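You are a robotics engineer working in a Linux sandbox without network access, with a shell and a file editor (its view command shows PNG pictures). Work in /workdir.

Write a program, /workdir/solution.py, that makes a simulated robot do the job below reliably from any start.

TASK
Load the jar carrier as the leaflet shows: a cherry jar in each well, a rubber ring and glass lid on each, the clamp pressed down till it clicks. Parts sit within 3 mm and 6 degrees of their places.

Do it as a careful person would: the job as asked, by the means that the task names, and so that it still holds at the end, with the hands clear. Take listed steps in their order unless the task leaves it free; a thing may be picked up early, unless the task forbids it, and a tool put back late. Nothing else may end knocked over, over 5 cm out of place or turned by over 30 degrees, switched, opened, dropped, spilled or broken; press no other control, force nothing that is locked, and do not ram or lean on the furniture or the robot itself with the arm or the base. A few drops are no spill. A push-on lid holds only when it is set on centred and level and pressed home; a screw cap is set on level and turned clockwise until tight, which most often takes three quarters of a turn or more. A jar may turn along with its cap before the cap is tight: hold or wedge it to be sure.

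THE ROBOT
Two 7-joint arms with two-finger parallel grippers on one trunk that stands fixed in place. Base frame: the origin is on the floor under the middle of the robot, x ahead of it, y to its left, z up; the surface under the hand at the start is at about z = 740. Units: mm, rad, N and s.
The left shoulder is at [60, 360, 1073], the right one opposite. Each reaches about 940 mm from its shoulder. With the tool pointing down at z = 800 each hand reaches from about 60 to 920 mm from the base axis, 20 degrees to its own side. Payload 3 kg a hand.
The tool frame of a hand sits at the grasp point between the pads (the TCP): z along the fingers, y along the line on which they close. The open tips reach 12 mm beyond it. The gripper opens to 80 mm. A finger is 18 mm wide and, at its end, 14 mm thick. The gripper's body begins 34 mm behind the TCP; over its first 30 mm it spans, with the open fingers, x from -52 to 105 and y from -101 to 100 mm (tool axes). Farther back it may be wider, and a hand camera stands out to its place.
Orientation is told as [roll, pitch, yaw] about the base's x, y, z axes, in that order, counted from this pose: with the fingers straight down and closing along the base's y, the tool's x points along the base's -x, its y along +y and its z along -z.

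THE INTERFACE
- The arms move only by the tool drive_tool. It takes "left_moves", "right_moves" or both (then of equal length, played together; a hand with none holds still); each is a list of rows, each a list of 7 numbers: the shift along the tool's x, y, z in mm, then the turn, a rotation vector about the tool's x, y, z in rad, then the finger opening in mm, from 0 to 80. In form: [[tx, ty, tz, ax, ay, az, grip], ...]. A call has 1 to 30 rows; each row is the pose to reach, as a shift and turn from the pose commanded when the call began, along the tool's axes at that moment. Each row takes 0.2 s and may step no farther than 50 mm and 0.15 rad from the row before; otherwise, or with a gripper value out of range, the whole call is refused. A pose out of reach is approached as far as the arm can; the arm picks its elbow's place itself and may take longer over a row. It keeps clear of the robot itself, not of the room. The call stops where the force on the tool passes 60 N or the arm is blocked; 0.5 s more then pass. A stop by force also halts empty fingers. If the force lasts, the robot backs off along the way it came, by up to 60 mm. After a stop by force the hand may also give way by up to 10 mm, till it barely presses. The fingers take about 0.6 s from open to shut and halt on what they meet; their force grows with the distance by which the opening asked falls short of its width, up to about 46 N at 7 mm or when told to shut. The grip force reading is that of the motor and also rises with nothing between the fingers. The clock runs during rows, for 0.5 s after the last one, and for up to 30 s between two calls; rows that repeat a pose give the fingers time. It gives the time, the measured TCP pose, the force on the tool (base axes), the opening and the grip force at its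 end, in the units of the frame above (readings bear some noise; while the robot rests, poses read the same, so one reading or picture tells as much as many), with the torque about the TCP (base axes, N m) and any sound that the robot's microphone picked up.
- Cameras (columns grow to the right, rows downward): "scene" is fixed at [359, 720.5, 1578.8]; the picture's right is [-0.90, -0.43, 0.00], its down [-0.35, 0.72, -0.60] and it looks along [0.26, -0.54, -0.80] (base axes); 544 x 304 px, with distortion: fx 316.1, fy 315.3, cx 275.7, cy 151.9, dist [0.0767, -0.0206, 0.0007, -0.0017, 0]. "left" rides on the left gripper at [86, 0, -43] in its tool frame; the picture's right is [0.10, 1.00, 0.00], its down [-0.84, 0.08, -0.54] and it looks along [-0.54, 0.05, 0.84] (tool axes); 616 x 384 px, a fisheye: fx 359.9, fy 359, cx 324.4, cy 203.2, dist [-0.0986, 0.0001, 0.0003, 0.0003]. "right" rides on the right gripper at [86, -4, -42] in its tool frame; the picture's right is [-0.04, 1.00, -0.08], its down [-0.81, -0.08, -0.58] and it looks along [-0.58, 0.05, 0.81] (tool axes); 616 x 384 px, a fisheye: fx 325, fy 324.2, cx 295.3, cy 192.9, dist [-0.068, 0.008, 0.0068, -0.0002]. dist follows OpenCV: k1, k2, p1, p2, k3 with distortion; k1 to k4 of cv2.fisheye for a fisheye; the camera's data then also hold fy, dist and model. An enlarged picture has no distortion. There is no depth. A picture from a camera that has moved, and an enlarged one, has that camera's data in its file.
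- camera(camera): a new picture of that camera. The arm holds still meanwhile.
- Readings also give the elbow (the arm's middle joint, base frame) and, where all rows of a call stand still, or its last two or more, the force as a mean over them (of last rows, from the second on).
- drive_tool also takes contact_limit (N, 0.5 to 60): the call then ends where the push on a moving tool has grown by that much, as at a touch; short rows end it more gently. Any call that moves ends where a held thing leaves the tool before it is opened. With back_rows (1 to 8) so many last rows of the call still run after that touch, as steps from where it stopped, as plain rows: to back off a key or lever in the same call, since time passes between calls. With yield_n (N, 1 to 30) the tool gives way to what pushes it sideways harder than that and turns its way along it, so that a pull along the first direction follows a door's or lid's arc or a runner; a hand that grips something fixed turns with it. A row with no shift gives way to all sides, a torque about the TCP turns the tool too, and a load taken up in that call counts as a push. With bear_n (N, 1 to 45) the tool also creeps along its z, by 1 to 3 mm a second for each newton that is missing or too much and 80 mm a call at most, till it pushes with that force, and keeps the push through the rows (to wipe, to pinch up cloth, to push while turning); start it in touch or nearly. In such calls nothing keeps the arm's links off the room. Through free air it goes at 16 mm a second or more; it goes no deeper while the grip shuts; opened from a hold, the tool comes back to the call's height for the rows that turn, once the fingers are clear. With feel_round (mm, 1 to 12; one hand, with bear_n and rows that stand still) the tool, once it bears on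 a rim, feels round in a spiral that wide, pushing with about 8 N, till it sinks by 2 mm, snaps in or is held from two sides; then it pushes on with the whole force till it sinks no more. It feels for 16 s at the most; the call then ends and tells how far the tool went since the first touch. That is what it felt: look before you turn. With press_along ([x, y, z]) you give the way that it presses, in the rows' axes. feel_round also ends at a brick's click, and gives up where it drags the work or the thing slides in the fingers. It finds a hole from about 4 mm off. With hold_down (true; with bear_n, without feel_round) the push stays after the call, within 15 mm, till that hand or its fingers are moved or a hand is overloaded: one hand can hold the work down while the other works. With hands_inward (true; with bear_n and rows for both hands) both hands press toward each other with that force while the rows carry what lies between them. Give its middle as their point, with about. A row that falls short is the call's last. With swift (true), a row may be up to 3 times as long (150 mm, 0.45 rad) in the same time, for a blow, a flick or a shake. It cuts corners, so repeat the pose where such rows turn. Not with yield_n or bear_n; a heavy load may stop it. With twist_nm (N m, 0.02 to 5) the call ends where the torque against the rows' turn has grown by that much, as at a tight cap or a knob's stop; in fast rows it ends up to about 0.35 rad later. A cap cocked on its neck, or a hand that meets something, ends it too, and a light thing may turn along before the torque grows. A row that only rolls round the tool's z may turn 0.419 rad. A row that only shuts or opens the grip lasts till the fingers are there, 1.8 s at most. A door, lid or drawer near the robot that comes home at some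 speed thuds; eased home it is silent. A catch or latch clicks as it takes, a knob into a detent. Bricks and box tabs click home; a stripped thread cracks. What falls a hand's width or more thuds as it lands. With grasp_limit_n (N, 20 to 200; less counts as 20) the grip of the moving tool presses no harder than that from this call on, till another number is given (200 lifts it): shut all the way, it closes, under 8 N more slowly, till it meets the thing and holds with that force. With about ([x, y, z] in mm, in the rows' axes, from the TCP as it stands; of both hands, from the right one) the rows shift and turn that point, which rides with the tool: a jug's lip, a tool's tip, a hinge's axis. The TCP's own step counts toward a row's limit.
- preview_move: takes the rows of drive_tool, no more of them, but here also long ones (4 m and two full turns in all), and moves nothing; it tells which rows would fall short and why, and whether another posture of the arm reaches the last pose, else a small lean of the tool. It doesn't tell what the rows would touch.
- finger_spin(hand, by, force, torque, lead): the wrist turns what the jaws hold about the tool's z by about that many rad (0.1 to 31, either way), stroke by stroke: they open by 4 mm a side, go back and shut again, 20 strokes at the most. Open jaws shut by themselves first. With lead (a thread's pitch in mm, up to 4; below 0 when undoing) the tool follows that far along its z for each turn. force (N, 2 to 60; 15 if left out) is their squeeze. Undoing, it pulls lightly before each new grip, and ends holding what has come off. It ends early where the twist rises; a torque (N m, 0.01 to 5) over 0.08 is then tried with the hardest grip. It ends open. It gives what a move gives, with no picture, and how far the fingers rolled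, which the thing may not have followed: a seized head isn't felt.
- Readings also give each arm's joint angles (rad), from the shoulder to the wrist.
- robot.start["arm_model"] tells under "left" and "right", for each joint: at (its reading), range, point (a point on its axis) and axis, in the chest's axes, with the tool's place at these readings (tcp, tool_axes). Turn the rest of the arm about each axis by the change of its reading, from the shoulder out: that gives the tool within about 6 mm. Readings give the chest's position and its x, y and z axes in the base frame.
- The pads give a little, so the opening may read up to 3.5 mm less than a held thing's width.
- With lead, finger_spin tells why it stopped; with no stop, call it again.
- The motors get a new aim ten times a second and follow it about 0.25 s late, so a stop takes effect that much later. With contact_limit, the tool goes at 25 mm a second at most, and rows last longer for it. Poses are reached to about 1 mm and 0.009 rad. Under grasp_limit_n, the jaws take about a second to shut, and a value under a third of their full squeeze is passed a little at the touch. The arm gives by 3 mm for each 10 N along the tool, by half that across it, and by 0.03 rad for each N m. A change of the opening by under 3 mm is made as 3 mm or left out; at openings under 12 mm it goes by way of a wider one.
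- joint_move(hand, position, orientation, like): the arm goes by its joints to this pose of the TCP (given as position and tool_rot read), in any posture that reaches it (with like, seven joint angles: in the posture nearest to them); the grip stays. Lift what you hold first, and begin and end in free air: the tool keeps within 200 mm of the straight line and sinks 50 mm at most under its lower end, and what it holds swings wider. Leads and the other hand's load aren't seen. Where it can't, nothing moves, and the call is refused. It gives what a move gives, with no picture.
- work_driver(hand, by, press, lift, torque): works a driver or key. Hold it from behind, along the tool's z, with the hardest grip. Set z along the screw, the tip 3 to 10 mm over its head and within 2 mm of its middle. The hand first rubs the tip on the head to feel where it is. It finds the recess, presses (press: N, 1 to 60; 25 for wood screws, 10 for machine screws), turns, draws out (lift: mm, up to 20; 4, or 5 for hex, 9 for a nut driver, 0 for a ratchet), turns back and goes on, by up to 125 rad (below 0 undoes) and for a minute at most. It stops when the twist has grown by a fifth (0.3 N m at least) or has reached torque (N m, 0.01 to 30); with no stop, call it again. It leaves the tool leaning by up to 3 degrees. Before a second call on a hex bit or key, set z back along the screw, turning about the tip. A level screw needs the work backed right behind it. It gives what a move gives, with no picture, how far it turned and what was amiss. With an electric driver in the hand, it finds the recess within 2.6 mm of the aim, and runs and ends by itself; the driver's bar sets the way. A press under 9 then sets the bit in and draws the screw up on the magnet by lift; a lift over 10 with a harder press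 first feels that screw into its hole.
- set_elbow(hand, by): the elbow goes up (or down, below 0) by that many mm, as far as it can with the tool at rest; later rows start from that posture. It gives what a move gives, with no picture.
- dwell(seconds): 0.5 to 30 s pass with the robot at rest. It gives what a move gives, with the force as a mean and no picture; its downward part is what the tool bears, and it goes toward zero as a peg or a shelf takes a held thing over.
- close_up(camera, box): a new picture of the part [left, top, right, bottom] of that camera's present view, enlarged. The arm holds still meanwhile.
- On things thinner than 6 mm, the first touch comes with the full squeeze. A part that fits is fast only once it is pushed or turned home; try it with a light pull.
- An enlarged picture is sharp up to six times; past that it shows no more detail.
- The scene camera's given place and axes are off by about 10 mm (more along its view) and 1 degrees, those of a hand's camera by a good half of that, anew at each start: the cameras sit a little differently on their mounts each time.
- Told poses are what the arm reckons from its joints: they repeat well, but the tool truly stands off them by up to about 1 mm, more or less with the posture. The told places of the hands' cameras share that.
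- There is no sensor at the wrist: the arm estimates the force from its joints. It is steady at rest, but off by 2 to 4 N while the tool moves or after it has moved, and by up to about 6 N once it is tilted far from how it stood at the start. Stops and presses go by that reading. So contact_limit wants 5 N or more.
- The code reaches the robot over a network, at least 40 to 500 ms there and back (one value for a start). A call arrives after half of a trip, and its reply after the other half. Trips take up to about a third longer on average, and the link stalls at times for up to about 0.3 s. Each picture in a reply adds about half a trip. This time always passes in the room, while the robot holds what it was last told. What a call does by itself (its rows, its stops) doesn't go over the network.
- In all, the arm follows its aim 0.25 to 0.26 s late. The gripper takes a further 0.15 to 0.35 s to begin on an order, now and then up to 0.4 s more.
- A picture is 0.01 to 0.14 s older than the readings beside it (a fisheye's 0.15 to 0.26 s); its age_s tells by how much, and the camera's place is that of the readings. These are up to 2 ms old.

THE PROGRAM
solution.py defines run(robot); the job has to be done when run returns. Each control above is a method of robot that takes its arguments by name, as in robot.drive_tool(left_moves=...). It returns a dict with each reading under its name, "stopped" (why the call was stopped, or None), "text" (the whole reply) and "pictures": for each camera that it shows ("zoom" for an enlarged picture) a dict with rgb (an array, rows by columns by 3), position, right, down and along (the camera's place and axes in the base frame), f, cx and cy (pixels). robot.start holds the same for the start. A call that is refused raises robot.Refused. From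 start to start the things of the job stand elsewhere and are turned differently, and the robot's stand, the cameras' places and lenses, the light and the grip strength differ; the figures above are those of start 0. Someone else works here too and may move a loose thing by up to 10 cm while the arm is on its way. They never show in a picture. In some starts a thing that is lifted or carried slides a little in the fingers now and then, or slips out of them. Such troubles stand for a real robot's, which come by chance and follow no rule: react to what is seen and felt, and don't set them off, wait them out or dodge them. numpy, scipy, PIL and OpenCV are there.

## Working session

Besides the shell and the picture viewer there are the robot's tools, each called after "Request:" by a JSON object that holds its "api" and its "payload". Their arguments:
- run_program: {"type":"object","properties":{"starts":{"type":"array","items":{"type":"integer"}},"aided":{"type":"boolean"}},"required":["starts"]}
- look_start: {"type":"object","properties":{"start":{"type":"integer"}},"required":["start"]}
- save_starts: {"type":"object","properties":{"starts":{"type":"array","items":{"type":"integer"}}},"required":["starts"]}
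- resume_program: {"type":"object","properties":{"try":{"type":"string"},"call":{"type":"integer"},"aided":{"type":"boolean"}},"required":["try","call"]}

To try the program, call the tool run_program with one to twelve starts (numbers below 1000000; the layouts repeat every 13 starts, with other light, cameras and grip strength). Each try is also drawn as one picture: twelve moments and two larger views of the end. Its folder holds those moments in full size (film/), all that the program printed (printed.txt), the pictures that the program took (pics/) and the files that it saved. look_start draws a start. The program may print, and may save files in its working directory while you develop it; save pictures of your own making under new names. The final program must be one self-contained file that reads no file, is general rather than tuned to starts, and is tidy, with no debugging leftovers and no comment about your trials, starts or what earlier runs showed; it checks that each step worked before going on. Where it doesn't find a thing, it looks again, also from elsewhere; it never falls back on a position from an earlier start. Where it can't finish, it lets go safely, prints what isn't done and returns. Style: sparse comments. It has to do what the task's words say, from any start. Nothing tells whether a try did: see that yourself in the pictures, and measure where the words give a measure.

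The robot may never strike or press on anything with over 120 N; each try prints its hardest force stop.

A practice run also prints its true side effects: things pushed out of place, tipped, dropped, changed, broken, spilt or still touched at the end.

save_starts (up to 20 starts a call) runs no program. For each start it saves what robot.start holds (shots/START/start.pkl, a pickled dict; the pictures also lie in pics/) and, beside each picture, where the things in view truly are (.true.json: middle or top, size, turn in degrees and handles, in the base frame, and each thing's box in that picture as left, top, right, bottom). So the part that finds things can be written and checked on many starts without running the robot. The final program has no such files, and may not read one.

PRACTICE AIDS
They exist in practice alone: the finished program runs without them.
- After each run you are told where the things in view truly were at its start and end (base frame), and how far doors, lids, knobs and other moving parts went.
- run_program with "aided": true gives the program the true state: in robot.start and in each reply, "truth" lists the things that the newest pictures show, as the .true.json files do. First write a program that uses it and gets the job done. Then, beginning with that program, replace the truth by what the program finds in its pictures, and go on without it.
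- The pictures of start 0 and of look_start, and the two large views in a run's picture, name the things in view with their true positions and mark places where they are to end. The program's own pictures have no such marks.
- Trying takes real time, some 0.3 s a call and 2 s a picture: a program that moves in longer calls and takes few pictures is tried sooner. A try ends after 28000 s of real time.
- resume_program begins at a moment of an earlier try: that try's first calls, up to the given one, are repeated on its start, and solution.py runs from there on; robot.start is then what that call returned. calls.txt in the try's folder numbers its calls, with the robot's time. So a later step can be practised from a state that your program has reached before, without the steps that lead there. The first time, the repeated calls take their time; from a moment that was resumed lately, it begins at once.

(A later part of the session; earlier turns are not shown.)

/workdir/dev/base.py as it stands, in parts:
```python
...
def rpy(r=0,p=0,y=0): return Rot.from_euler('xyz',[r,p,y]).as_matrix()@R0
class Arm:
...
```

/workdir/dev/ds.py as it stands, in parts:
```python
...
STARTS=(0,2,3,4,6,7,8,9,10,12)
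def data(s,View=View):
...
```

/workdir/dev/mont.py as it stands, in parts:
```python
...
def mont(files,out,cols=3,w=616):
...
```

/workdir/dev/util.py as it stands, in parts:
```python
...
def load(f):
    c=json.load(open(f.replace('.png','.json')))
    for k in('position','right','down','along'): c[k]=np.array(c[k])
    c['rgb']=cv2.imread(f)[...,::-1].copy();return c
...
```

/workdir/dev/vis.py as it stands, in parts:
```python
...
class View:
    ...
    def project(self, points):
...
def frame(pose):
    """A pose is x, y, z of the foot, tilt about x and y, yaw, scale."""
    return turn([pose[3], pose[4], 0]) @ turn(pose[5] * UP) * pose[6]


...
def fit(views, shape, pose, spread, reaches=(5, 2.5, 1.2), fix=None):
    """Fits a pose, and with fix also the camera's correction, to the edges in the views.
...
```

```bash
cd /workdir && cat dev/ds.py dev/t_det.py dev/base.py dev/draw.py dev/mont.py && cat solution.py | tail -120
```

```text
import pickle,os,numpy as np
from base import rpy
from vis import *
np.set_printoptions(precision=2,suppress=True,linewidth=200)
STARTS=(0,2,3,4,6,7,8,9,10,12)
def data(s,View=View):
    out,T=pickle.load(open(f'../runs/009_start{s}/data.pkl','rb'));st=pickle.load(open(f'../shots/{s}/start.pkl','rb'))
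    C=[t for t in T if t['name']=='jar carrier'][0];sc=C['size'][0]/200;Z=C['foot_top_z'][0]
    F=pickle.load(open('fix.pkl','rb'))
    for side in('left','right'):
        R=rpy(*st[side+'_tool_rot']);c=st['pictures'][side];m=(R.T@(c['position']-st[side+'_position']),R.T@camera_axes(c))
        O=[o for o in out if o['tag']=='cal' and o['side']==side]
        if (s,side,1) not in F:
            fix=None
            if O:
                V=[View(o['pic'],m,np.zeros(6)) for o in O];P=O[0]['P']
                p,q,fix=fit(V,ring_edges,np.r_[P[:2],Z,0,0,0,sc],[20,20,20,0,0,0,.1,6,6,0,.012,.012,.012],(14,10,5,2.5,1.2,.8),np.zeros(6))
                fix[2]=p[2]-Z;print(s,side,p[:2]-P[:2],fix[:3],fix[3:]*57.3,p[6]/sc)
            F[s,side,1]=fix;pickle.dump(F,open('fix.pkl','wb'))
        for o in out:
            if o['side']==side: o['cal']=F[s,side,1] is not None;o['v']=View(o['pic'],m,F[s,side,1] if o['cal'] else np.zeros(6))
    return out,T,sc,Z
from ds import *
import time
N={'ring':'rubber ring','lid':'glass lid','jar':'cherry jar','clamp':'lid clamp','carrier':'jar carrier'}
G=grid((640,180),460,780)
for s in STARTS:
    out,T,sc,Z=data(s);V=[o['v'] for o in out if o['tag']=='survey'];[v.correct(np.zeros(6)) for v in V];t0=time.time();L=''
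    for k in N:
        P=[t['centre'] for t in T if t['name']==N[k]];f=spot(V,k,G,740,1,len(P)+1)
        L+=k[:4]+' '+' '.join('%.2f/%d'%(q,min(gap(p,x) for x in P)) for p,q in f)+' | '
    print(s,L,round(time.time()-t0))
import numpy as np, cv2, pickle
from scipy.spatial.transform import Rotation as Rot
R0=np.diag([-1.,1,-1])
def rpy(r=0,p=0,y=0): return Rot.from_euler('xyz',[r,p,y]).as_matrix()@R0
class Arm:
    def __init__(s,robot,side):
        s.r=robot;s.side=side;s.upd(robot.start);s.p=s.mp.copy();s.R=s.mR.copy();s.g=80 if s.w>78 else s.w
    def upd(s,o):
        s.o=o;s.mp=np.array(o[s.side+'_position']);s.mR=rpy(*o[s.side+'_tool_rot']);s.w=o[s.side+'_grip_width'];s.f=np.array(o[s.side+'_wrist_force'])
    def go(s,p=None,R=None,g=None,step=45,hold=0,**kw):
        p=s.p if p is None else np.array(p,float);R=s.R if R is None else R;g=s.g if g is None else g
        while True:
            d=s.R.T@(p-s.p);a=Rot.from_matrix(s.R.T@R).as_rotvec()
            n=max(1,int(np.ceil(np.linalg.norm(d)/step)),int(np.ceil(np.linalg.norm(a)/.14)))
            m=min(n,30-hold)
            rows=[[*(d*(i+1)/n),*(a*(i+1)/n),g] for i in range(m)]
            rows+=[rows[-1]]*hold
            o=s.r.drive_tool(**{s.side+'_moves':[[float(v) for v in r] for r in rows]},**kw)
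            s.upd(o);s.g=g
            if o['stopped']:
                print('STOP',o['stopped']);s.p=s.mp.copy();s.R=s.mR.copy();return o
            s.p=s.p+s.R@d*m/n;s.R=s.R@Rot.from_rotvec(a*m/n).as_matrix()
            if m==n: return o
    def pic(s,name=None):
        o=s.r.camera(camera=s.side)
        if name: pickle.dump(o,open(name+'.pkl','wb'))
        return o
    def say(s,t=''):
        o=s.o;print(t,'cmd',s.p.round(1),'pos',s.mp,'rot',o[s.side+'_tool_rot'],'F',s.f,'T',o[s.side+'_ft_torque'],'w',s.w,'gf',o[s.side+'_gripper_force'],'t',o['clock'],{k:v for k,v in o.items() if 'sound' in k})
def proj(c,P):
    P=np.atleast_2d(P)-c['position'];x=P@c['right'];y=P@c['down'];z=P@c['along']
    if c.get('model')=='fisheye':
        r=np.hypot(x,y)+1e-9;t=np.arctan2(r,z);k=c['dist'];td=t*(1+k[0]*t**2+k[1]*t**4+k[2]*t**6+k[3]*t**8)
        return np.c_[c['cx']+c['f']*td*x/r,c['cy']+c['fy']*td*y/r]
    return np.c_[c['cx']+c['f']*x/z,c['cy']+c.get('fy',c['f'])*y/z]
def camnow(A):
    c=dict(A.r.start['pictures'][A.side]) if not hasattr(A,'cam') else None
    if c is not None:
        o=A.r.start;p=np.array(o[A.side+'_position']);R=rpy(*o[A.side+'_tool_rot'])
        A.cam=dict(c,position=R.T@(c['position']-p),right=R.T@c['right'],down=R.T@c['down'],along=R.T@c['along'])
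    c=A.cam;R=A.mR
    return dict(c,position=A.mp+R@c['position'],right=R@c['right'],down=R@c['down'],along=R@c['along'])
def zoom(A,P,rad):
    c=camnow(A);u,v=proj(c,P)[0];half=c['f']*rad/np.linalg.norm(np.array(P)-c['position'])
    box=[max(0,u-half),max(0,v-half),min(616,u+half),min(384,v+half)]
    o=A.r.close_up(camera=A.side,box=[int(b) for b in box]);z=o['pictures']['zoom']
    return o
def fine(A,p,R=None,**kw):
    p=np.array(p,float);A.go(p,R,**kw)
    for i in range(3):
        e=p-A.mp
        if np.linalg.norm(e)<.25: break
        A.go(A.p+e)
    A.p=p
def tr(o,name,P):
    T=[t for t in o['truth'] if t['name']==name]
    return min(T,key=lambda t:np.linalg.norm(np.array(t['centre'][:2])-P[:2])) if T else None
import cv2,numpy as np
def draw(v,shape,pose,frame,txt=''):
    im=np.ascontiguousarray(v.picture['rgb'][...,::-1]).copy();M=frame(pose)
    im[np.isnan(v.log[...,0])]//=2
    e=np.vstack(shape(np.linalg.solve(M,v.p-pose[:3])))
    for u in v.project(e[:,:3]@M.T+pose[:3]):
        if abs(u).max()<5000: cv2.circle(im,tuple((u*8).round().astype(int).tolist()),12,(0,255,0),-1,cv2.LINE_AA,3)
    cv2.putText(im,txt,(4,24),0,.8,(255,255,0),2);return im
import sys,cv2,numpy as np
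def mont(files,out,cols=3,w=616):
    ims=[cv2.imread(f) if isinstance(f,str) else f for f in files]
    ims=[cv2.resize(i,(w,int(i.shape[0]*w/i.shape[1])),interpolation=cv2.INTER_AREA if w<i.shape[1] else cv2.INTER_CUBIC) for i in ims]
    for i,f in zip(ims,files):
        if isinstance(f,str): cv2.putText(i,'/'.join(f.split('/')[-3::2]),(3,14),0,.45,(255,255,0),1)
    rows=[]
    for k in range(0,len(ims),cols):
        r=ims[k:k+cols];h=max(i.shape[0] for i in r)
        row=np.zeros((h,w*cols,3),np.uint8)
        for j,i in enumerate(r): row[:i.shape[0],j*w:(j+1)*w]=i
        rows.append(row)
    cv2.imwrite(out,np.vstack(rows))
if __name__=='__main__':
    mont(sys.argv[4:],sys.argv[1],int(sys.argv[2]),int(sys.argv[3]))
import numpy as np, cv2, pickle
from scipy.spatial.transform import Rotation as Rot
R0=np.diag([-1.,1,-1])
def rpy(r=0,p=0,y=0): return Rot.from_euler('xyz',[r,p,y]).as_matrix()@R0
class Arm:
    def __init__(s,robot,side):
        s.r=robot;s.side=side;s.upd(robot.start);s.p=s.mp.copy();s.R=s.mR.copy();s.g=80 if s.w>78 else s.w
    def upd(s,o):
        s.o=o;s.mp=np.array(o[s.side+'_position']);s.mR=rpy(*o[s.side+'_tool_rot']);s.w=o[s.side+'_grip_width'];s.f=np.array(o[s.side+'_wrist_force'])
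    def go(s,p=None,R=None,g=None,step=45,hold=0,**kw):
        p=s.p if p is None else np.array(p,float);R=s.R if R is None else R;g=s.g if g is None else g
        while True:
            d=s.R.T@(p-s.p);a=Rot.from_matrix(s.R.T@R).as_rotvec()
            n=max(1,int(np.ceil(np.linalg.norm(d)/step)),int(np.ceil(np.linalg.norm(a)/.14)))
            m=min(n,30-hold)
            rows=[[*(d*(i+1)/n),*(a*(i+1)/n),g] for i in range(m)]
            rows+=[rows[-1]]*hold
            o=s.r.drive_tool(**{s.side+'_moves':[[float(v) for v in r] for r in rows]},**kw)
            s.upd(o);s.g=g
            if o['stopped']:
                print('STOP',o['stopped']);s.p=s.mp.copy();s.R=s.mR.copy();return o
            s.p=s.p+s.R@d*m/n;s.R=s.R@Rot.from_rotvec(a*m/n).as_matrix()
            if m==n: return o
    def pic(s,name=None):
        o=s.r.camera(camera=s.side)
        if name: pickle.dump(o,open(name+'.pkl','wb'))
        return o
    def say(s,t=''):
        o=s.o;print(t,'cmd',s.p.round(1),'pos',s.mp,'rot',o[s.side+'_tool_rot'],'F',s.f,'T',o[s.side+'_ft_torque'],'w',s.w,'gf',o[s.side+'_gripper_force'],'t',o['clock'],{k:v for k,v in o.items() if 'sound' in k})
def proj(c,P):
    P=np.atleast_2d(P)-c['position'];x=P@c['right'];y=P@c['down'];z=P@c['along']
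    if c.get('model')=='fisheye':
        r=np.hypot(x,y)+1e-9;t=np.arctan2(r,z);k=c['dist'];td=t*(1+k[0]*t**2+k[1]*t**4+k[2]*t**6+k[3]*t**8)
        return np.c_[c['cx']+c['f']*td*x/r,c['cy']+c['fy']*td*y/r]
    return np.c_[c['cx']+c['f']*x/z,c['cy']+c.get('fy',c['f'])*y/z]
def camnow(A):
    c=dict(A.r.start['pictures'][A.side]) if not hasattr(A,'cam') else None
    if c is not None:
        o=A.r.start;p=np.array(o[A.side+'_position']);R=rpy(*o[A.side+'_tool_rot'])
        A.cam=dict(c,position=R.T@(c['position']-p),right=R.T@c['right'],down=R.T@c['down'],along=R.T@c['along'])
    c=A.cam;R=A.mR
    return dict(c,position=A.mp+R@c['position'],right=R@c['right'],down=R@c['down'],along=R@c['along'])
def zoom(A,P,rad):
    c=camnow(A);u,v=proj(c,P)[0];half=c['f']*rad/np.linalg.norm(np.array(P)-c['position'])
    box=[max(0,u-half),max(0,v-half),min(616,u+half),min(384,v+half)]
    o=A.r.close_up(camera=A.side,box=[int(b) for b in box]);z=o['pictures']['zoom']
    return o
def fine(A,p,R=None,**kw):
    p=np.array(p,float);A.go(p,R,**kw)
    for i in range(3):
        e=p-A.mp
        if np.linalg.norm(e)<.25: break
        A.go(A.p+e)
    A.p=p
def tr(o,name,P):
    T=[t for t in o['truth'] if t['name']==name]
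    return min(T,key=lambda t:np.linalg.norm(np.array(t['centre'][:2])-P[:2])) if T else None
def run(robot):
    L=Arm(robot,'left');Rr=Arm(robot,'right');T={};out=[]
    def keep(o,tag,side,P=None):
        for t in o['truth']:
            if not any(k[0]==t['name'] and np.linalg.norm(np.subtract(k[1],t['centre']))<20 for k in T): T[(t['name'],tuple(t['centre']))]=t
        p=o['pictures'].get('zoom') or o['pictures'][side]
        out.append(dict(tag=tag,side=side,pic=p,P=P,pos=o.get(side+'_position'),rot=o.get(side+'_tool_rot'),truth=o['truth']))
    for A,pts in ((Rr,[(560,-30,0),(350,-30,.25),(560,-340,0),(350,-400,.25)]),(L,[(560,280,0),(350,280,.25),(560,600,0),(350,600,.25)])):
        for x,y,p in pts:
            A.go([x,y,1120],rpy(0,p,0),hold=2);keep(A.pic(),'survey',A.side)
    th=lambda n:[np.array(t['centre']) for t in T.values() if t['name']==n]
    Z=[t for t in T.values() if t['name']=='jar carrier'][0]['foot_top_z'][0]
    rng=np.random.default_rng(int(abs(robot.start['left_position'][0])*10))
    def view(A,P,h,yaw,dx,dy,rad,tag):
        R=rpy(0,0,yaw);cur=A.o[A.side+'_tool_rot'][2] if not hasattr(A,'yaw') else A.yaw
        p=np.r_[P[:2],Z+h]+R@[dx,dy,0]
        if abs(yaw-cur)>2.5: A.go((A.p+p)/2,rpy(0,0,(yaw+cur)/2))
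        A.yaw=yaw;A.go(p,R,hold=2);keep(zoom(A,P,rad),tag,A.side,P)
    for A,sg,home in ((Rr,-1,[480,-170]),(L,1,[430,150])):
        P=min([p for p in th('rubber ring') if p[2]<Z+4],key=lambda p:np.linalg.norm(p[:2]-home))
        az=np.arctan2(P[1]-360*sg,P[0]-60)
        if np.hypot(P[1]-360*sg,P[0]-60)<750 and (P[0]<650 or sg<0):
            A.go([P[0]-60,P[1],1100])
            for h,y,dx,dy in ((280,0,60,130),(280,0,60,-130),(120,0,10,0),(120,1.5*sg,10,0),(120,-1.4*sg,30,0),(120,-2.9*sg,10,0)):
                view(A,P,h,az+y,dx,dy,45,'cal')
            view(A,P,170,az,30,0,90,'ring')
        if sg<0:
            for P in sorted(th('glass lid'),key=lambda p:np.linalg.norm(p[:2]-home))[:2]:
                view(A,P,170,rng.uniform(-1,1),30,0,90,'lid');view(A,P,60,A.yaw,0,0,42,'lid');A.go(A.p+[0,0,110])
            A.go([400,-300,1100]);A.go([350,-450,1100],rpy())
    for P in sorted(th('cherry jar'),key=lambda p:p[0])[:3]:
        view(L,P,220,rng.uniform(-1,1),30,0,90,'jar');view(L,P,125,L.yaw,0,0,50,'jar');L.go(L.p+[0,0,90])
    P=th('lid clamp')[0]
    if P[0]<760: view(L,P,170,0,30,0,90,'clamp')
    P=th('jar carrier')[0]
    for y in (-1,0,1): view(L,P-[0,0,45],230,y*(.4 if P[0]>600 else 1),40,0,125,'carrier')
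    pickle.dump((out,list(T.values())),open('data.pkl','wb'))
```

View /workdir/start0/pics/000_scene.png

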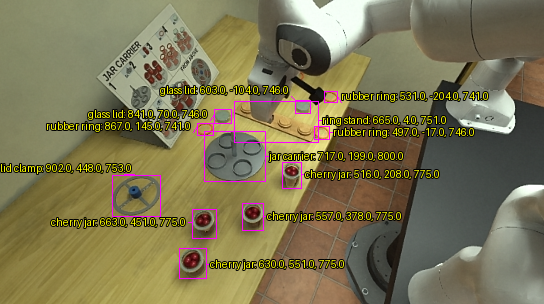

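```bash
cd /workdir/dev && cat > t_show.py <<'E'
from ds import *
from mont import mont
import sys
s=int(sys.argv[1]);tag=sys.argv[2].split(',')
out,T,sc,Z=data(s)
mont([o['pic']['rgb'][...,::-1].copy() for o in out if o['tag'] in tag],'../pics/show.png',int(sys.argv[3]),int(sys.argv[4]))
for t in T: print(t['name'],t['centre'],t['size'],t.get('turn'),{k:v for k,v in t.items() if k not in('name','centre','size','box')} if 'leaf' in t['name'] or 'stand' in t['name'] else '')
E
python t_show.py 0 survey 3 616
```

```text
jar carrier [717.0, 199.0, 800.0] [197.0, 197.0, 121.0] None 
cherry jar [516.0, 208.0, 775.0] [55.0, 55.0, 70.0] None 
rubber ring [497.0, -17.0, 746.0] [55.0, 55.0, 3.0] None 
glass lid [758.0, -131.0, 746.0] [55.0, 55.0, 14.0] None 
cherry jar [557.0, 378.0, 775.0] [55.0, 55.0, 70.0] None 
rubber ring [867.0, 145.0, 741.0] [55.0, 55.0, 3.0] None 
glass lid [603.0, -104.0, 746.0] [55.0, 55.0, 14.0] None 
cherry jar [663.0, 451.0, 775.0] [55.0, 55.0, 70.0] None 
rubber ring [531.0, -204.0, 741.0] [55.0, 55.0, 3.0] None 
glass lid [841.0, 70.0, 746.0] [55.0, 55.0, 14.0] None 
cherry jar [630.0, 551.0, 775.0] [55.0, 55.0, 70.0] None 
rubber ring [692.0, -260.0, 741.0] [55.0, 55.0, 3.0] None 
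glass lid [789.0, -250.0, 746.0] [55.0, 55.0, 14.0] None 
lid clamp [902.0, 448.0, 753.0] [132.0, 132.0, 28.0] None 
ring stand [665.0, 4.0, 751.0] [67.0, 302.0, 23.0] None {'yaw': -91.0, 'tilt': 0, 'foot_top_z': [740.0, 763.0]}
leaflet [1038.0, 81.0, 868.0] [406.0, 186.0, 256.0] None {'yaw': -81.0, 'tilt': 0, 'foot_top_z': [740.0, 996.0]}
```

View /workdir/pics/show.png

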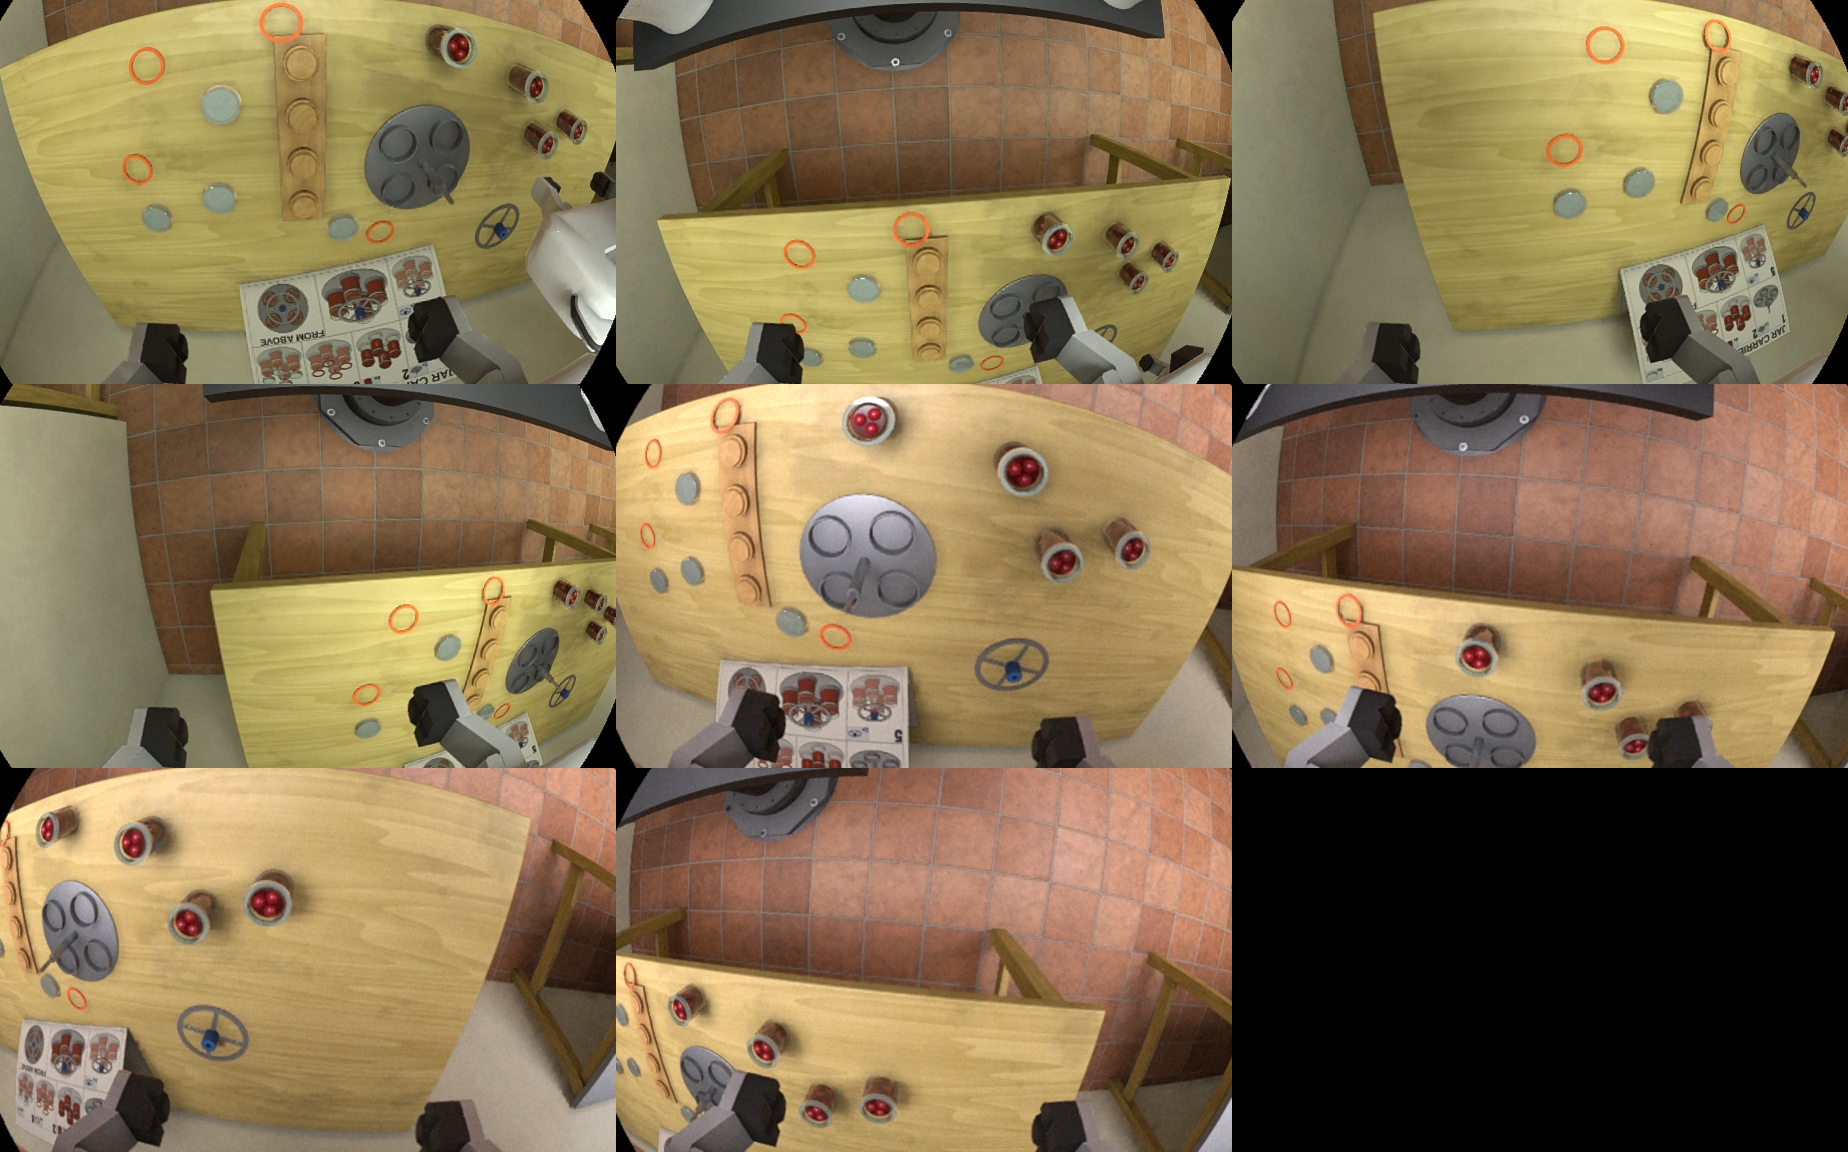

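```bash
cd /workdir && for r in 003 004 005 006 007 008; do echo $r $(ls runs/${r}_start1/pics/*.png 2>/dev/null| xargs -n1 basename) ; ls runs/${r}_start1/*.pkl 2>/dev/null | xargs -n1 basename | tr '\n' ' '; echo; done; python - <<'E'
import pickle,numpy as np
np.set_printoptions(precision=3,suppress=True)
for s in (0,5,11):
    st=pickle.load(open(f'shots/{s}/start.pkl','rb'))
    if s==0: print(list(st.keys()));print(st['arm_model']['left'])
    print(st['chest position'],st['left_position'],st['right_position'])
E
```

```text
003 000_left.png 000_right.png 000_scene.png 002_left.png 003_zoom.png 004_zoom.png 005_zoom.png 006_zoom.png 007_zoom.png 011_left.png

004 000_left.png 000_right.png 000_scene.png 002_zoom.png 003_zoom.png 005_zoom.png 008_zoom.png 011_zoom.png 015_zoom.png 019_zoom.png 021_zoom.png 022_zoom.png 026_zoom.png 028_zoom.png 031_zoom.png 034_zoom.png

005 000_left.png 000_right.png 000_scene.png 006_zoom.png 007_zoom.png 013_zoom.png 014_zoom.png 020_zoom.png 021_zoom.png 028_zoom.png 029_zoom.png 035_zoom.png 036_zoom.png 041_zoom.png
hand.pkl 
006 000_left.png 000_right.png 000_scene.png 013_zoom.png 014_zoom.png 020_zoom.png 021_zoom.png 028_zoom.png 029_zoom.png 038_zoom.png 039_zoom.png 040_right.png

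007 000_left.png 000_right.png 000_scene.png 019_zoom.png 020_zoom.png 023_zoom.png 024_zoom.png 027_left.png 045_zoom.png 046_zoom.png 049_zoom.png 050_zoom.png 054_zoom.png 055_zoom.png 072_zoom.png 073_zoom.png 078_zoom.png 079_zoom.png 096_zoom.png 097_zoom.png 100_zoom.png 101_zoom.png 121_zoom.png 122_zoom.png

008 000_left.png 000_right.png 000_scene.png 049_zoom.png 052_zoom.png

['stopped', 'text', 'clock', 'left_position', 'left_tool_rot', 'left_wrist_force', 'left_ft_torque', 'left_grip_width', 'left_gripper_force', 'left_joint angles', 'left_elbow', 'right_position', 'right_tool_rot', 'right_wrist_force', 'right_ft_torque', 'right_grip_width', 'right_gripper_force', 'right_joint angles', 'right_elbow', 'chest position', 'chest axes', 'pictures', 'arm_model']
{'at': [0.2131, 0.00175, 0.08727, 2.15705, -0.00017, 0.98332, 0.3002], 'range': [[-2.86234, 2.86234], [-1.72788, 1.72788], [-2.86234, 2.86234], [0.10472, 3.03687], [-2.86234, 2.86234], [-0.57596, 3.12414], [-3.64774, 2.07694]], 'point': [[60.0, 360.0, 0.0], [60.0, 360.0, 0.0], [60.5, 359.9, 316.0], [139.3, 335.5, 315.9], [488.3, 227.4, 171.5], [488.3, 227.4, 171.5], [572.3, 201.4, 64.5]], 'axis': [[0.0, 0.0, -1.0], [0.2115, 0.9774, 0.0], [-0.0017, 0.0004, -1.0], [0.2958, 0.9553, -0.0002], [-0.7948, 0.2462, 0.5547], [0.2959, 0.9552, 0.0], [0.0004, -0.0001, 1.0]], 'slides': [False, False, False, False, False, False, False], 'tcp': [572.2, 201.4, -35.5], 'tool_axes': [[-1.0, 0.0002, 0.0004], [0.0002, 1.0, 0.0001], [-0.0004, 0.0001, -1.0]]}
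[-0.1, -0.1, 1073.2] [572.0, 201.9, 1037.4] [565.2, -251.2, 1070.8]
[-0.1, 0.1, 1072.9] [437.0, 355.8, 1036.3] [407.5, -46.8, 1070.4]
[0.0, -0.2, 1073.2] [652.7, 158.4, 1033.7] [535.8, -335.5, 1035.6]basename: missing operand
Try 'basename --help' for more information.
basename: missing operand
Try 'basename --help' for more information.
basename: missing operand
Try 'basename --help' for more information.
basename: missing operand
Try 'basename --help' for more information.
basename: missing operand
Try 'basename --help' for more information.
```

```bash
cd /workdir && python dev/mont.py pics/show.png 5 380 runs/007_start1/pics/0[1-9]*.png runs/007_start1/pics/1*.png runs/008_start1/pics/0[4-5]*.png
```

```text
(no output)
```

View /workdir/pics/show.png

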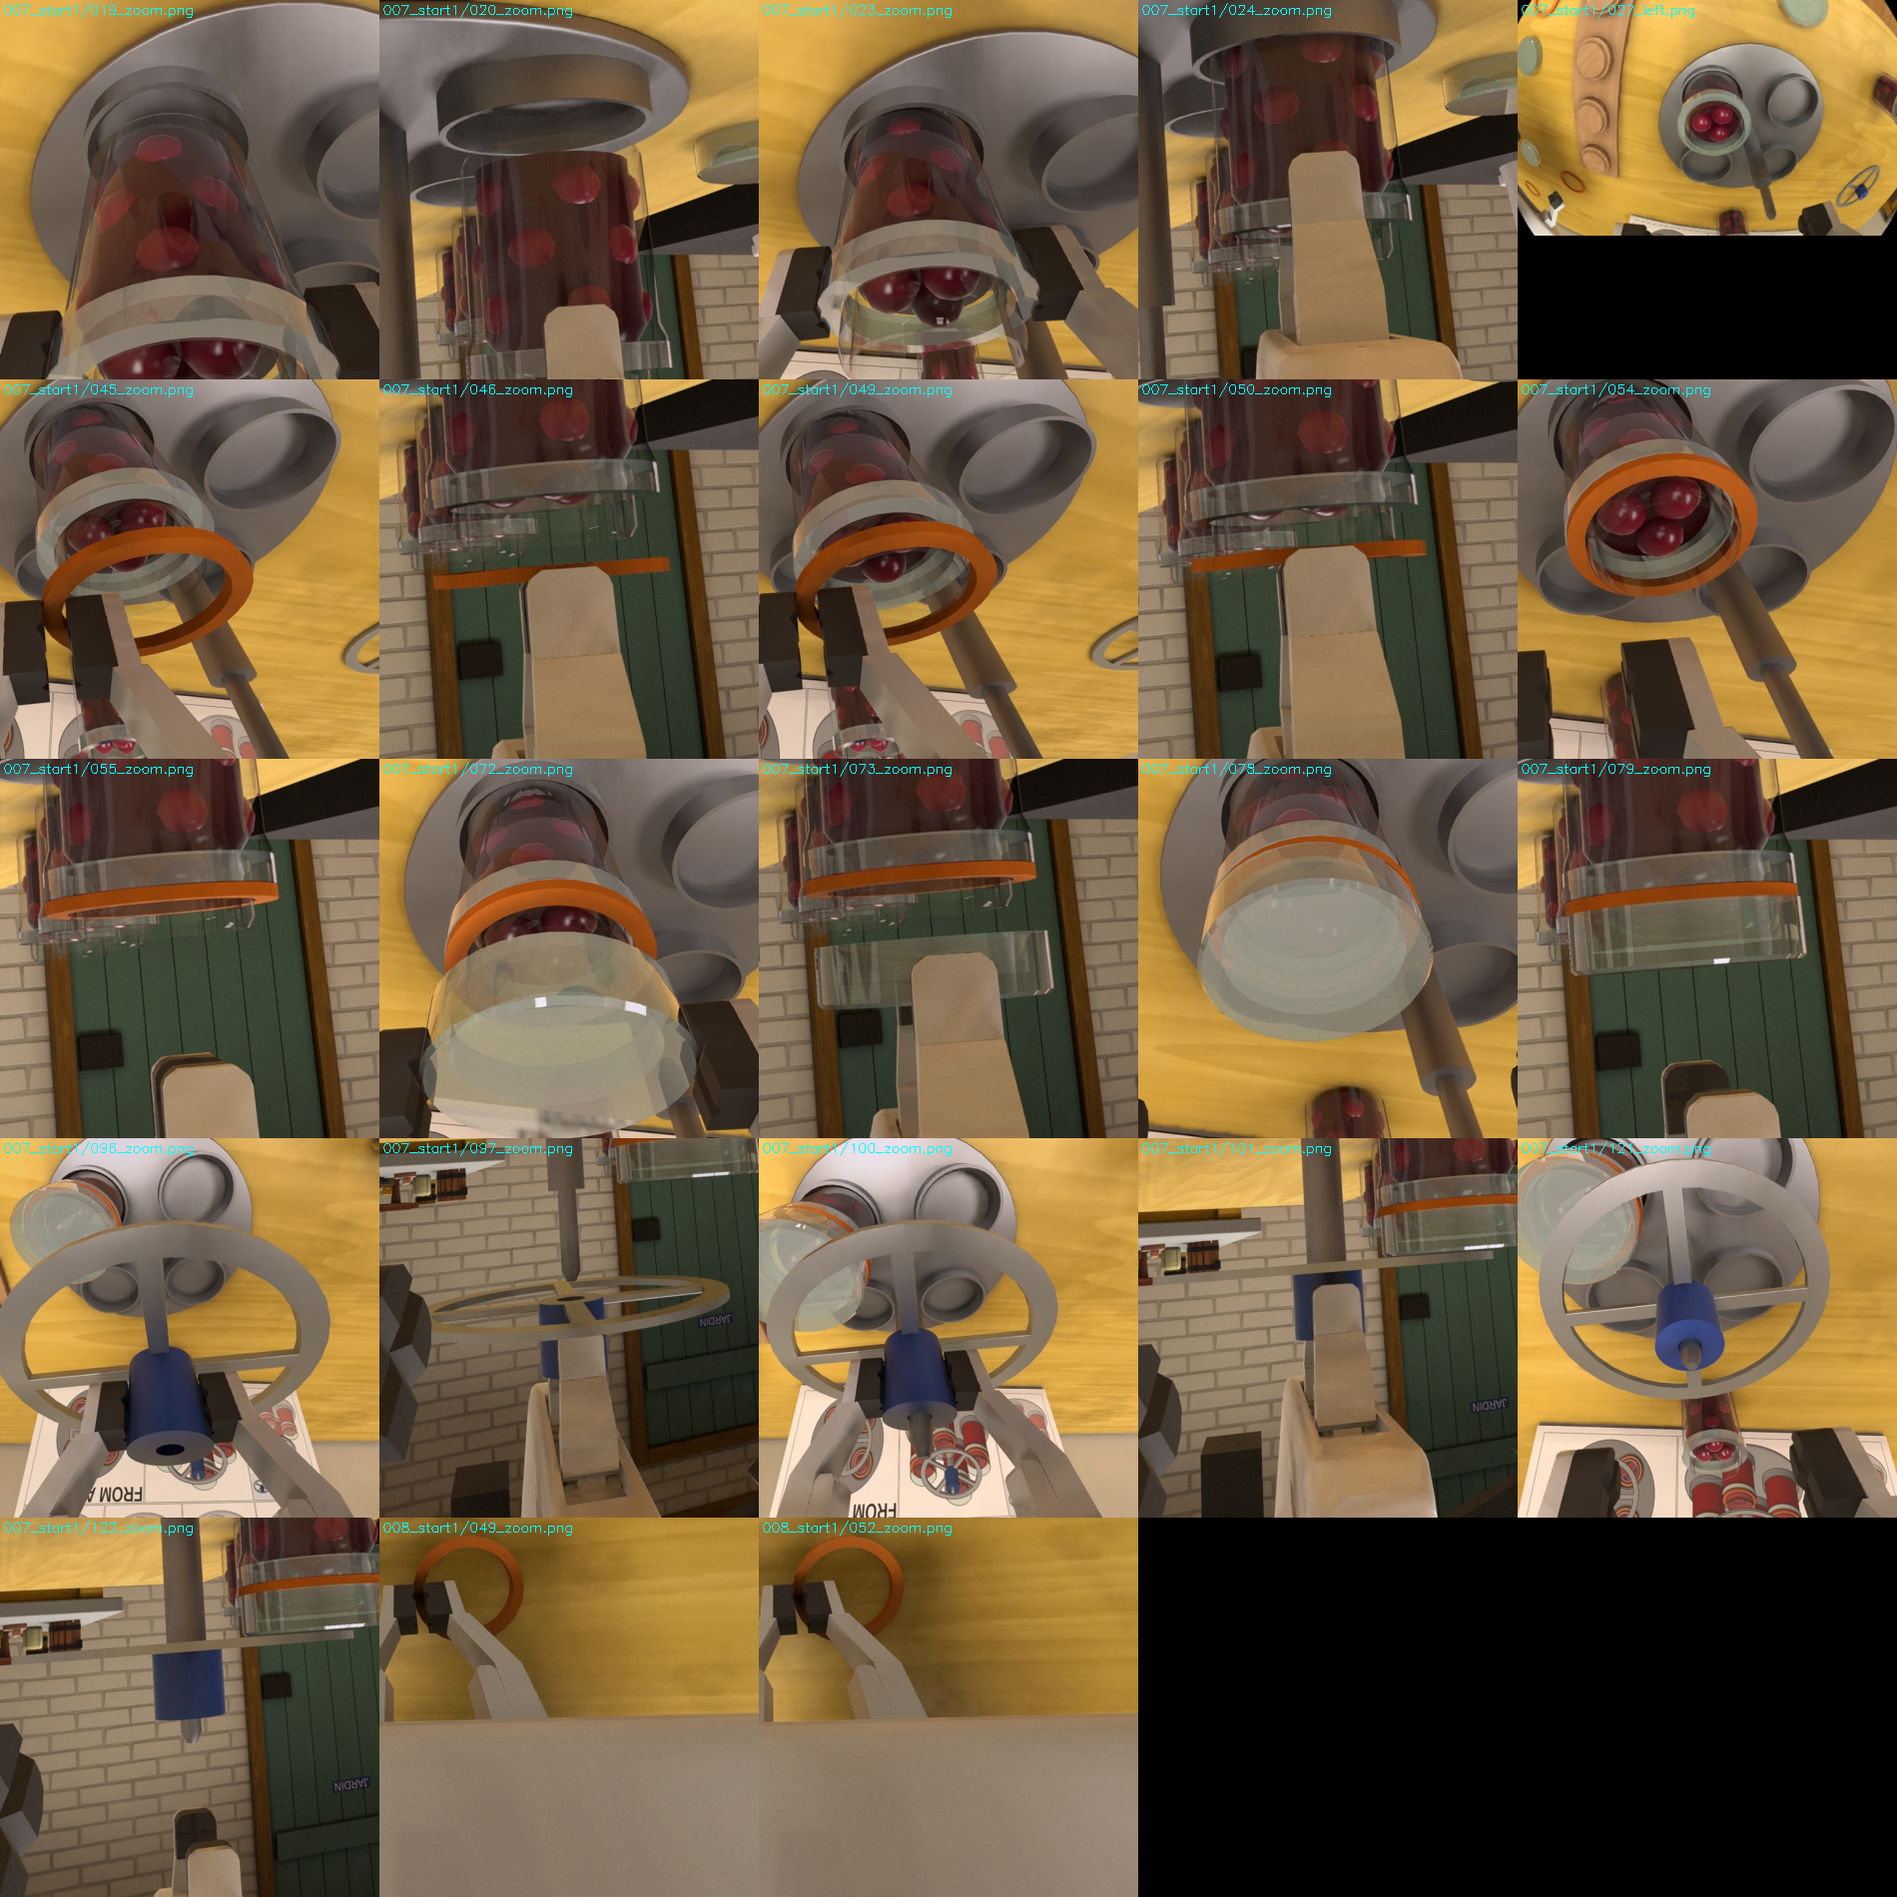

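```bash
cd /workdir && sed -n 1,6p runs/009_start11/calls.txt | cut -c1-300; cp solution.py dev/collect.py; cat > /tmp/exp.py <<'E'
def run(robot):
    L=Arm(robot,'left');R=Arm(robot,'right')
    def go(A,p,Rm):
        A.p=A.mp.copy();A.R=A.mR.copy()
        o=A.go(p,Rm,hold=2);e=Rot.from_matrix(A.mR.T@Rm).magnitude()
        print(A.side,p,'err',(A.mp-p).round(1),'rot %.4f'%e,o[A.side+'_joint angles'],o['stopped'])
        if np.linalg.norm(A.mp-p)>4 or e>.03: print([l for l in o['text'].split('\n') if not l.startswith(('left_','right_','chest','clock'))],[k for k in o if k not in robot.start])
    go(R,[560,-30,1120],rpy());go(R,[350,-30,1120],rpy(0,.25,0));go(R,[350,-450,1100],rpy())
    go(L,[400,500,1100],rpy())
    for y in (-1,0,1,2,-2):
        go(L,[275,585,960],rpy(0,0,y/2));go(L,[275,585,960],rpy(0,0,y));go(L,[275,585,880],rpy(0,0,y))
    for r in (330,300,270,240,210):
        go(L,[60+r*.8,360+r*.6,900],rpy(0,0,.6))
E
cat dev/base.py /tmp/exp.py > solution.py
```

```text
1 2.2 s drive_tool
2 2.4 s camera
3 3.4 s drive_tool
4 3.5 s camera
5 6.5 s drive_tool
6 6.7 s camera
```

Request:
{"api": "run_program", "payload": {"starts": [11], "aided": true}}

```text
start 11: the program ran to its end; ended at 53 s after 24 calls; force stops 0; side effects: none; picture: runs/010_start11/film.png
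truly, at the start (base frame, mm): jar carrier middle [668.0, 145.0, 812.0], turned -77.0 degrees; cherry jar middle [462.0, 360.0, 786.0], turned -145.0 degrees; rubber ring middle [678.0, -269.0, 751.0], turned 142.0 degrees; glass lid middle [502.0, 105.0, 757.0], turned -51.0 degrees; cherry jar middle [463.0, 246.0, 786.0], turned -40.0 degrees; rubber ring middle [667.0, -143.0, 751.0], turned -116.0 degrees; glass lid middle [433.0, -178.0, 757.0], turned -80.0 degrees; cherry jar middle [577.0, 324.0, 786.0], turned 75.0 degrees; rubber ring middle [846.0, -130.0, 751.0], turned 114.0 degrees; glass lid middle [549.0, -160.0, 757.0], turned -39.0 degrees; cherry jar middle [505.0, 481.0, 786.0], turned 51.0 degrees; rubber ring middle [829.0, -219.0, 751.0], turned 167.0 degrees; glass lid middle [499.0, -341.0, 757.0], turned 134.0 degrees; lid clamp middle [674.0, 490.0, 764.0], turned 23.0 degrees; leaflet middle [940.0, 163.0, 893.0], turned -91.0 degrees; ring stand middle [520.0, -22.0, 760.0], turned -101.0 degrees
truly, at the end (base frame, mm): jar carrier middle [668.0, 145.0, 812.0], turned -77.0 degrees; cherry jar middle [462.0, 360.0, 786.0], turned -145.0 degrees; rubber ring middle [678.0, -269.0, 751.0], turned 142.0 degrees; glass lid middle [502.0, 105.0, 757.0], turned -51.0 degrees; cherry jar middle [463.0, 246.0, 786.0], turned -40.0 degrees; rubber ring middle [667.0, -143.0, 751.0], turned -116.0 degrees; glass lid middle [433.0, -178.0, 757.0], turned -80.0 degrees; cherry jar middle [577.0, 324.0, 786.0], turned 75.0 degrees; rubber ring middle [846.0, -130.0, 751.0], turned 114.0 degrees; glass lid middle [549.0, -160.0, 757.0], turned -39.0 degrees; cherry jar middle [505.0, 481.0, 786.0], turned 51.0 degrees; rubber ring middle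 [829.0, -219.0, 751.0], turned 167.0 degrees; glass lid middle [499.0, -341.0, 757.0], turned 134.0 degrees; lid clamp middle [674.0, 490.0, 764.0], turned 23.0 degrees
649, -0.55, 2.925, -0.438, 0.845, -0.489] None
left [275, 585, 960] err [ 0.6 -0.3  0.3] rot 0.0066 [-0.34, -0.658, -0.548, 2.93, -0.443, 0.84, -0.489] None
left [275, 585, 880] err [-0.5 -0.6  0.5] rot 0.0054 [-0.298, -0.356, -0.644, 2.986, -0.463, 0.489, -0.49] None
left [275, 585, 960] err [-0.1  0.1 -0.6] rot 0.0067 [-0.422, -0.63, -0.459, 2.936, -0.356, 0.819, -0.058] None
left [275, 585, 960] err [-0.2  0.1 -0.5] rot 0.0067 [-0.504, -0.613, -0.358, 2.941, -0.288, 0.801, 0.407] None
left [275, 585, 880] err [-0.2  0.2  0.8] rot 0.0064 [-0.478, -0.323, -0.415, 2.993, -0.295, 0.466, 0.387] None
left [275, 585, 960] err [ 0.1 -0.1  0.1] rot 0.0076 [-0.504, -0.611, -0.361, 2.937, -0.276, 0.806, 0.394] None
left [275, 585, 960] err [ 0.3 -0.4 -0.4] rot 0.0042 [-0.693, -0.588, -0.134, 2.946, -0.11, 0.78, 1.271] None
left [275, 585, 880] err [-0.2  0.3  0. ] rot 0.0064 [-0.689, -0.305, -0.152, 3.004, -0.115, 0.44, 1.265] None
left [275, 585, 960] err [-0.4  0.5  0.4] rot 0.0071 [-0.199, -0.717, -0.71, 2.915, -0.574, 0.897, -1.386] None
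left [275, 585, 960] err [ 0.2  0.6 -0.1] rot 0.0054 [-0.026, -0.833, -0.897, 2.896, -0.754, 0.995, -2.257] None
left [275, 585, 880] err [-0.7 -0.6  0. ] rot 0.0042 [0.079, -0.531, -1.119, 2.946, -0.878, 0.639, -2.213] None
left [324.0, 558.0, 900] err [0.6 0.6 0. ] rot 0.0045 [-0.202, -0.353, -0.527, 2.927, -0.342, 0.548, 0.197] None
left [300.0, 540.0, 900] err [-0.4 -0.3 -0.1] rot 0.0045 [-0.267, -0.463, -0.496, 3.018, -0.403, 0.574, 0.232] None
left [276.0, 522.0, 900] err [0.9 0.1 0.2] rot 0.0054 [-1.468, -0.93, 1.147, 3.032, 1.079, 0.979, -0.754] None
left [252.0, 504.0, 900] err [12.7 10.1  0.1] rot 0.0050 [-1.627, -1.62, 1.419, 3.033, 1.424, 1.637, -0.925] None
['left hand out of reach, approached as far as the arm can: row 1 (row 1: joint 4 at its end (1 is at the shoulder); short by 17.0 mm and 0.0 rad)', "left joints allow a turn about the tool's z of: [2.618, -2.967]"] ['left hand out of reach, approached as far as the arm can', "left joints allow a turn about the tool's z of"]
left [228.0, 486.0, 900] err [35.7 26.7 -0.4] rot 0.0054 [-1.632, -1.723, 1.447, 3.037, 1.464, 1.737, -0.93] None
['left hand out of reach, approached as far as the arm can: row 1 (row 1: joint 2, 4 at its end (1 is at the shoulder); short by 22.0 mm and 0.0 rad)', "left joints allow a turn about the tool's z of: [2.618, -2.967]"] ['left hand out of reach, approached as far as the arm can', "left joints allow a turn about the tool's z of"]
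```

```bash
cd /workdir && head -8 runs/010_start11/printed.txt | cut -c1-700; cd dev; python - <<'E'
import pickle,numpy as np
for s in (5,6):
    out,T=pickle.load(open(f'../runs/009_start{s}/data.pkl','rb'))
    for o in out:
        if o['side']=='left': print(s,o['tag'],o['P'],o['pos'],o['rot'],np.round(o['pic']['position']))
E
```

```text
right [560, -30, 1120] err [ -0.7 -12.1  -3.8] rot 0.0020 [0.264, 0.11, 0.319, 1.819, -0.038, 1.22, 0.593] None
['right hand out of reach, approached as far as the arm can: row 8 (row 8: the arm would meet the other arm; short by 12.0 mm and 0.0 rad)', "right joints allow a turn about the tool's z of: [1.396, -4.189]"] ['right hand out of reach, approached as far as the arm can', "right joints allow a turn about the tool's z of"]
right [350, -30, 1120] err [209.1 -12.4  -3.5] rot 0.2500 [0.262, 0.108, 0.319, 1.82, -0.037, 1.218, 0.592] None
['right hand out of reach, approached as far as the arm can: row 1 (row 1: the arm would meet the other arm; short by 42.0 mm and 0.052 rad)', "right joints allow a turn about the tool's z of: [1.396, -4.189]"] ['right hand out of reach, approached as far as the arm can', "right joints allow a turn about the tool's z of"]
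right [350, -450, 1100] err [-0.5  0.1 -0.1] rot 0.0000 [-0.07, -0.838, -0.195, 2.707, -0.152, 1.265, -0.155] None
left [400, 500, 1100] err [-0.1 -0.1 -0.1] rot 0.0000 [-0.11, -0.606, -0.248, 2.559, -0.152, 1.178, -0.257] None
left [275, 585, 960] err [ 0.4  0.  -0.5] rot 0.0014 [-0.274, -0.679, -0.623, 2.923, -0.504, 0.862, -0.939] None
left [275, 585, 960] err [0.1 0.  0.3] rot 0.0000 [-0.176, -0.728, -0.733, 2.913, -0.6, 0.908, -1.368] NoneTraceback (most recent call last):
  File "<stdin>", line 3, in <module>
FileNotFoundError: [Errno 2] No such file or directory: '../runs/009_start5/data.pkl'
```

```bash
cd /workdir/dev && cat > t_cl.py <<'E'
from ds import *
from mont import mont
from draw import draw
ims=[]
for s in STARTS:
    out,T,sc,Z=data(s)
    for o in out:
        if o['tag']=='clamp' and o['cal'] and s!=6:
            t=[t for t in T if t['name']=='lid clamp'][0]
            p,q,_=fit([o['v']],clamp_edges,np.r_[o['P'][:2],Z,0,0,np.radians(t['yaw']),sc],[9,9,0,0,0,.2,0])
            print(s,p[:2]-o['P'][:2],np.degrees(p[5])-t['yaw'],q)
            x,y=np.mgrid[-75:75:.25,-75:75:.25];P=np.stack([x,y,0*x+3],-1)@frame(p).T+p[:3];uv=o['v'].project(P).astype(np.float32)
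            ims.append(cv2.remap(o['pic']['rgb'][...,::-1].copy(),uv[...,0],uv[...,1],1))
mont(ims[:3],'../pics/show.png',3,600)
E
python t_cl.py
```

```text
2 [-0.72 -0.27] -0.10937306241228839 0.7775229357798165
3 [-0.97  1.17] -0.41659240973559974 0.9655963302752294
4 [-0.27  1.24] -0.1408313036001516 0.8325688073394495
8 [-0.17 -0.95] 0.06505216193618679 0.9793577981651376
9 [ 0.6  -0.01] 0.18217090011997072 0.9541284403669725
12 [ 0.75 -0.1 ] -0.2948632914611409 0.963302752293578
```

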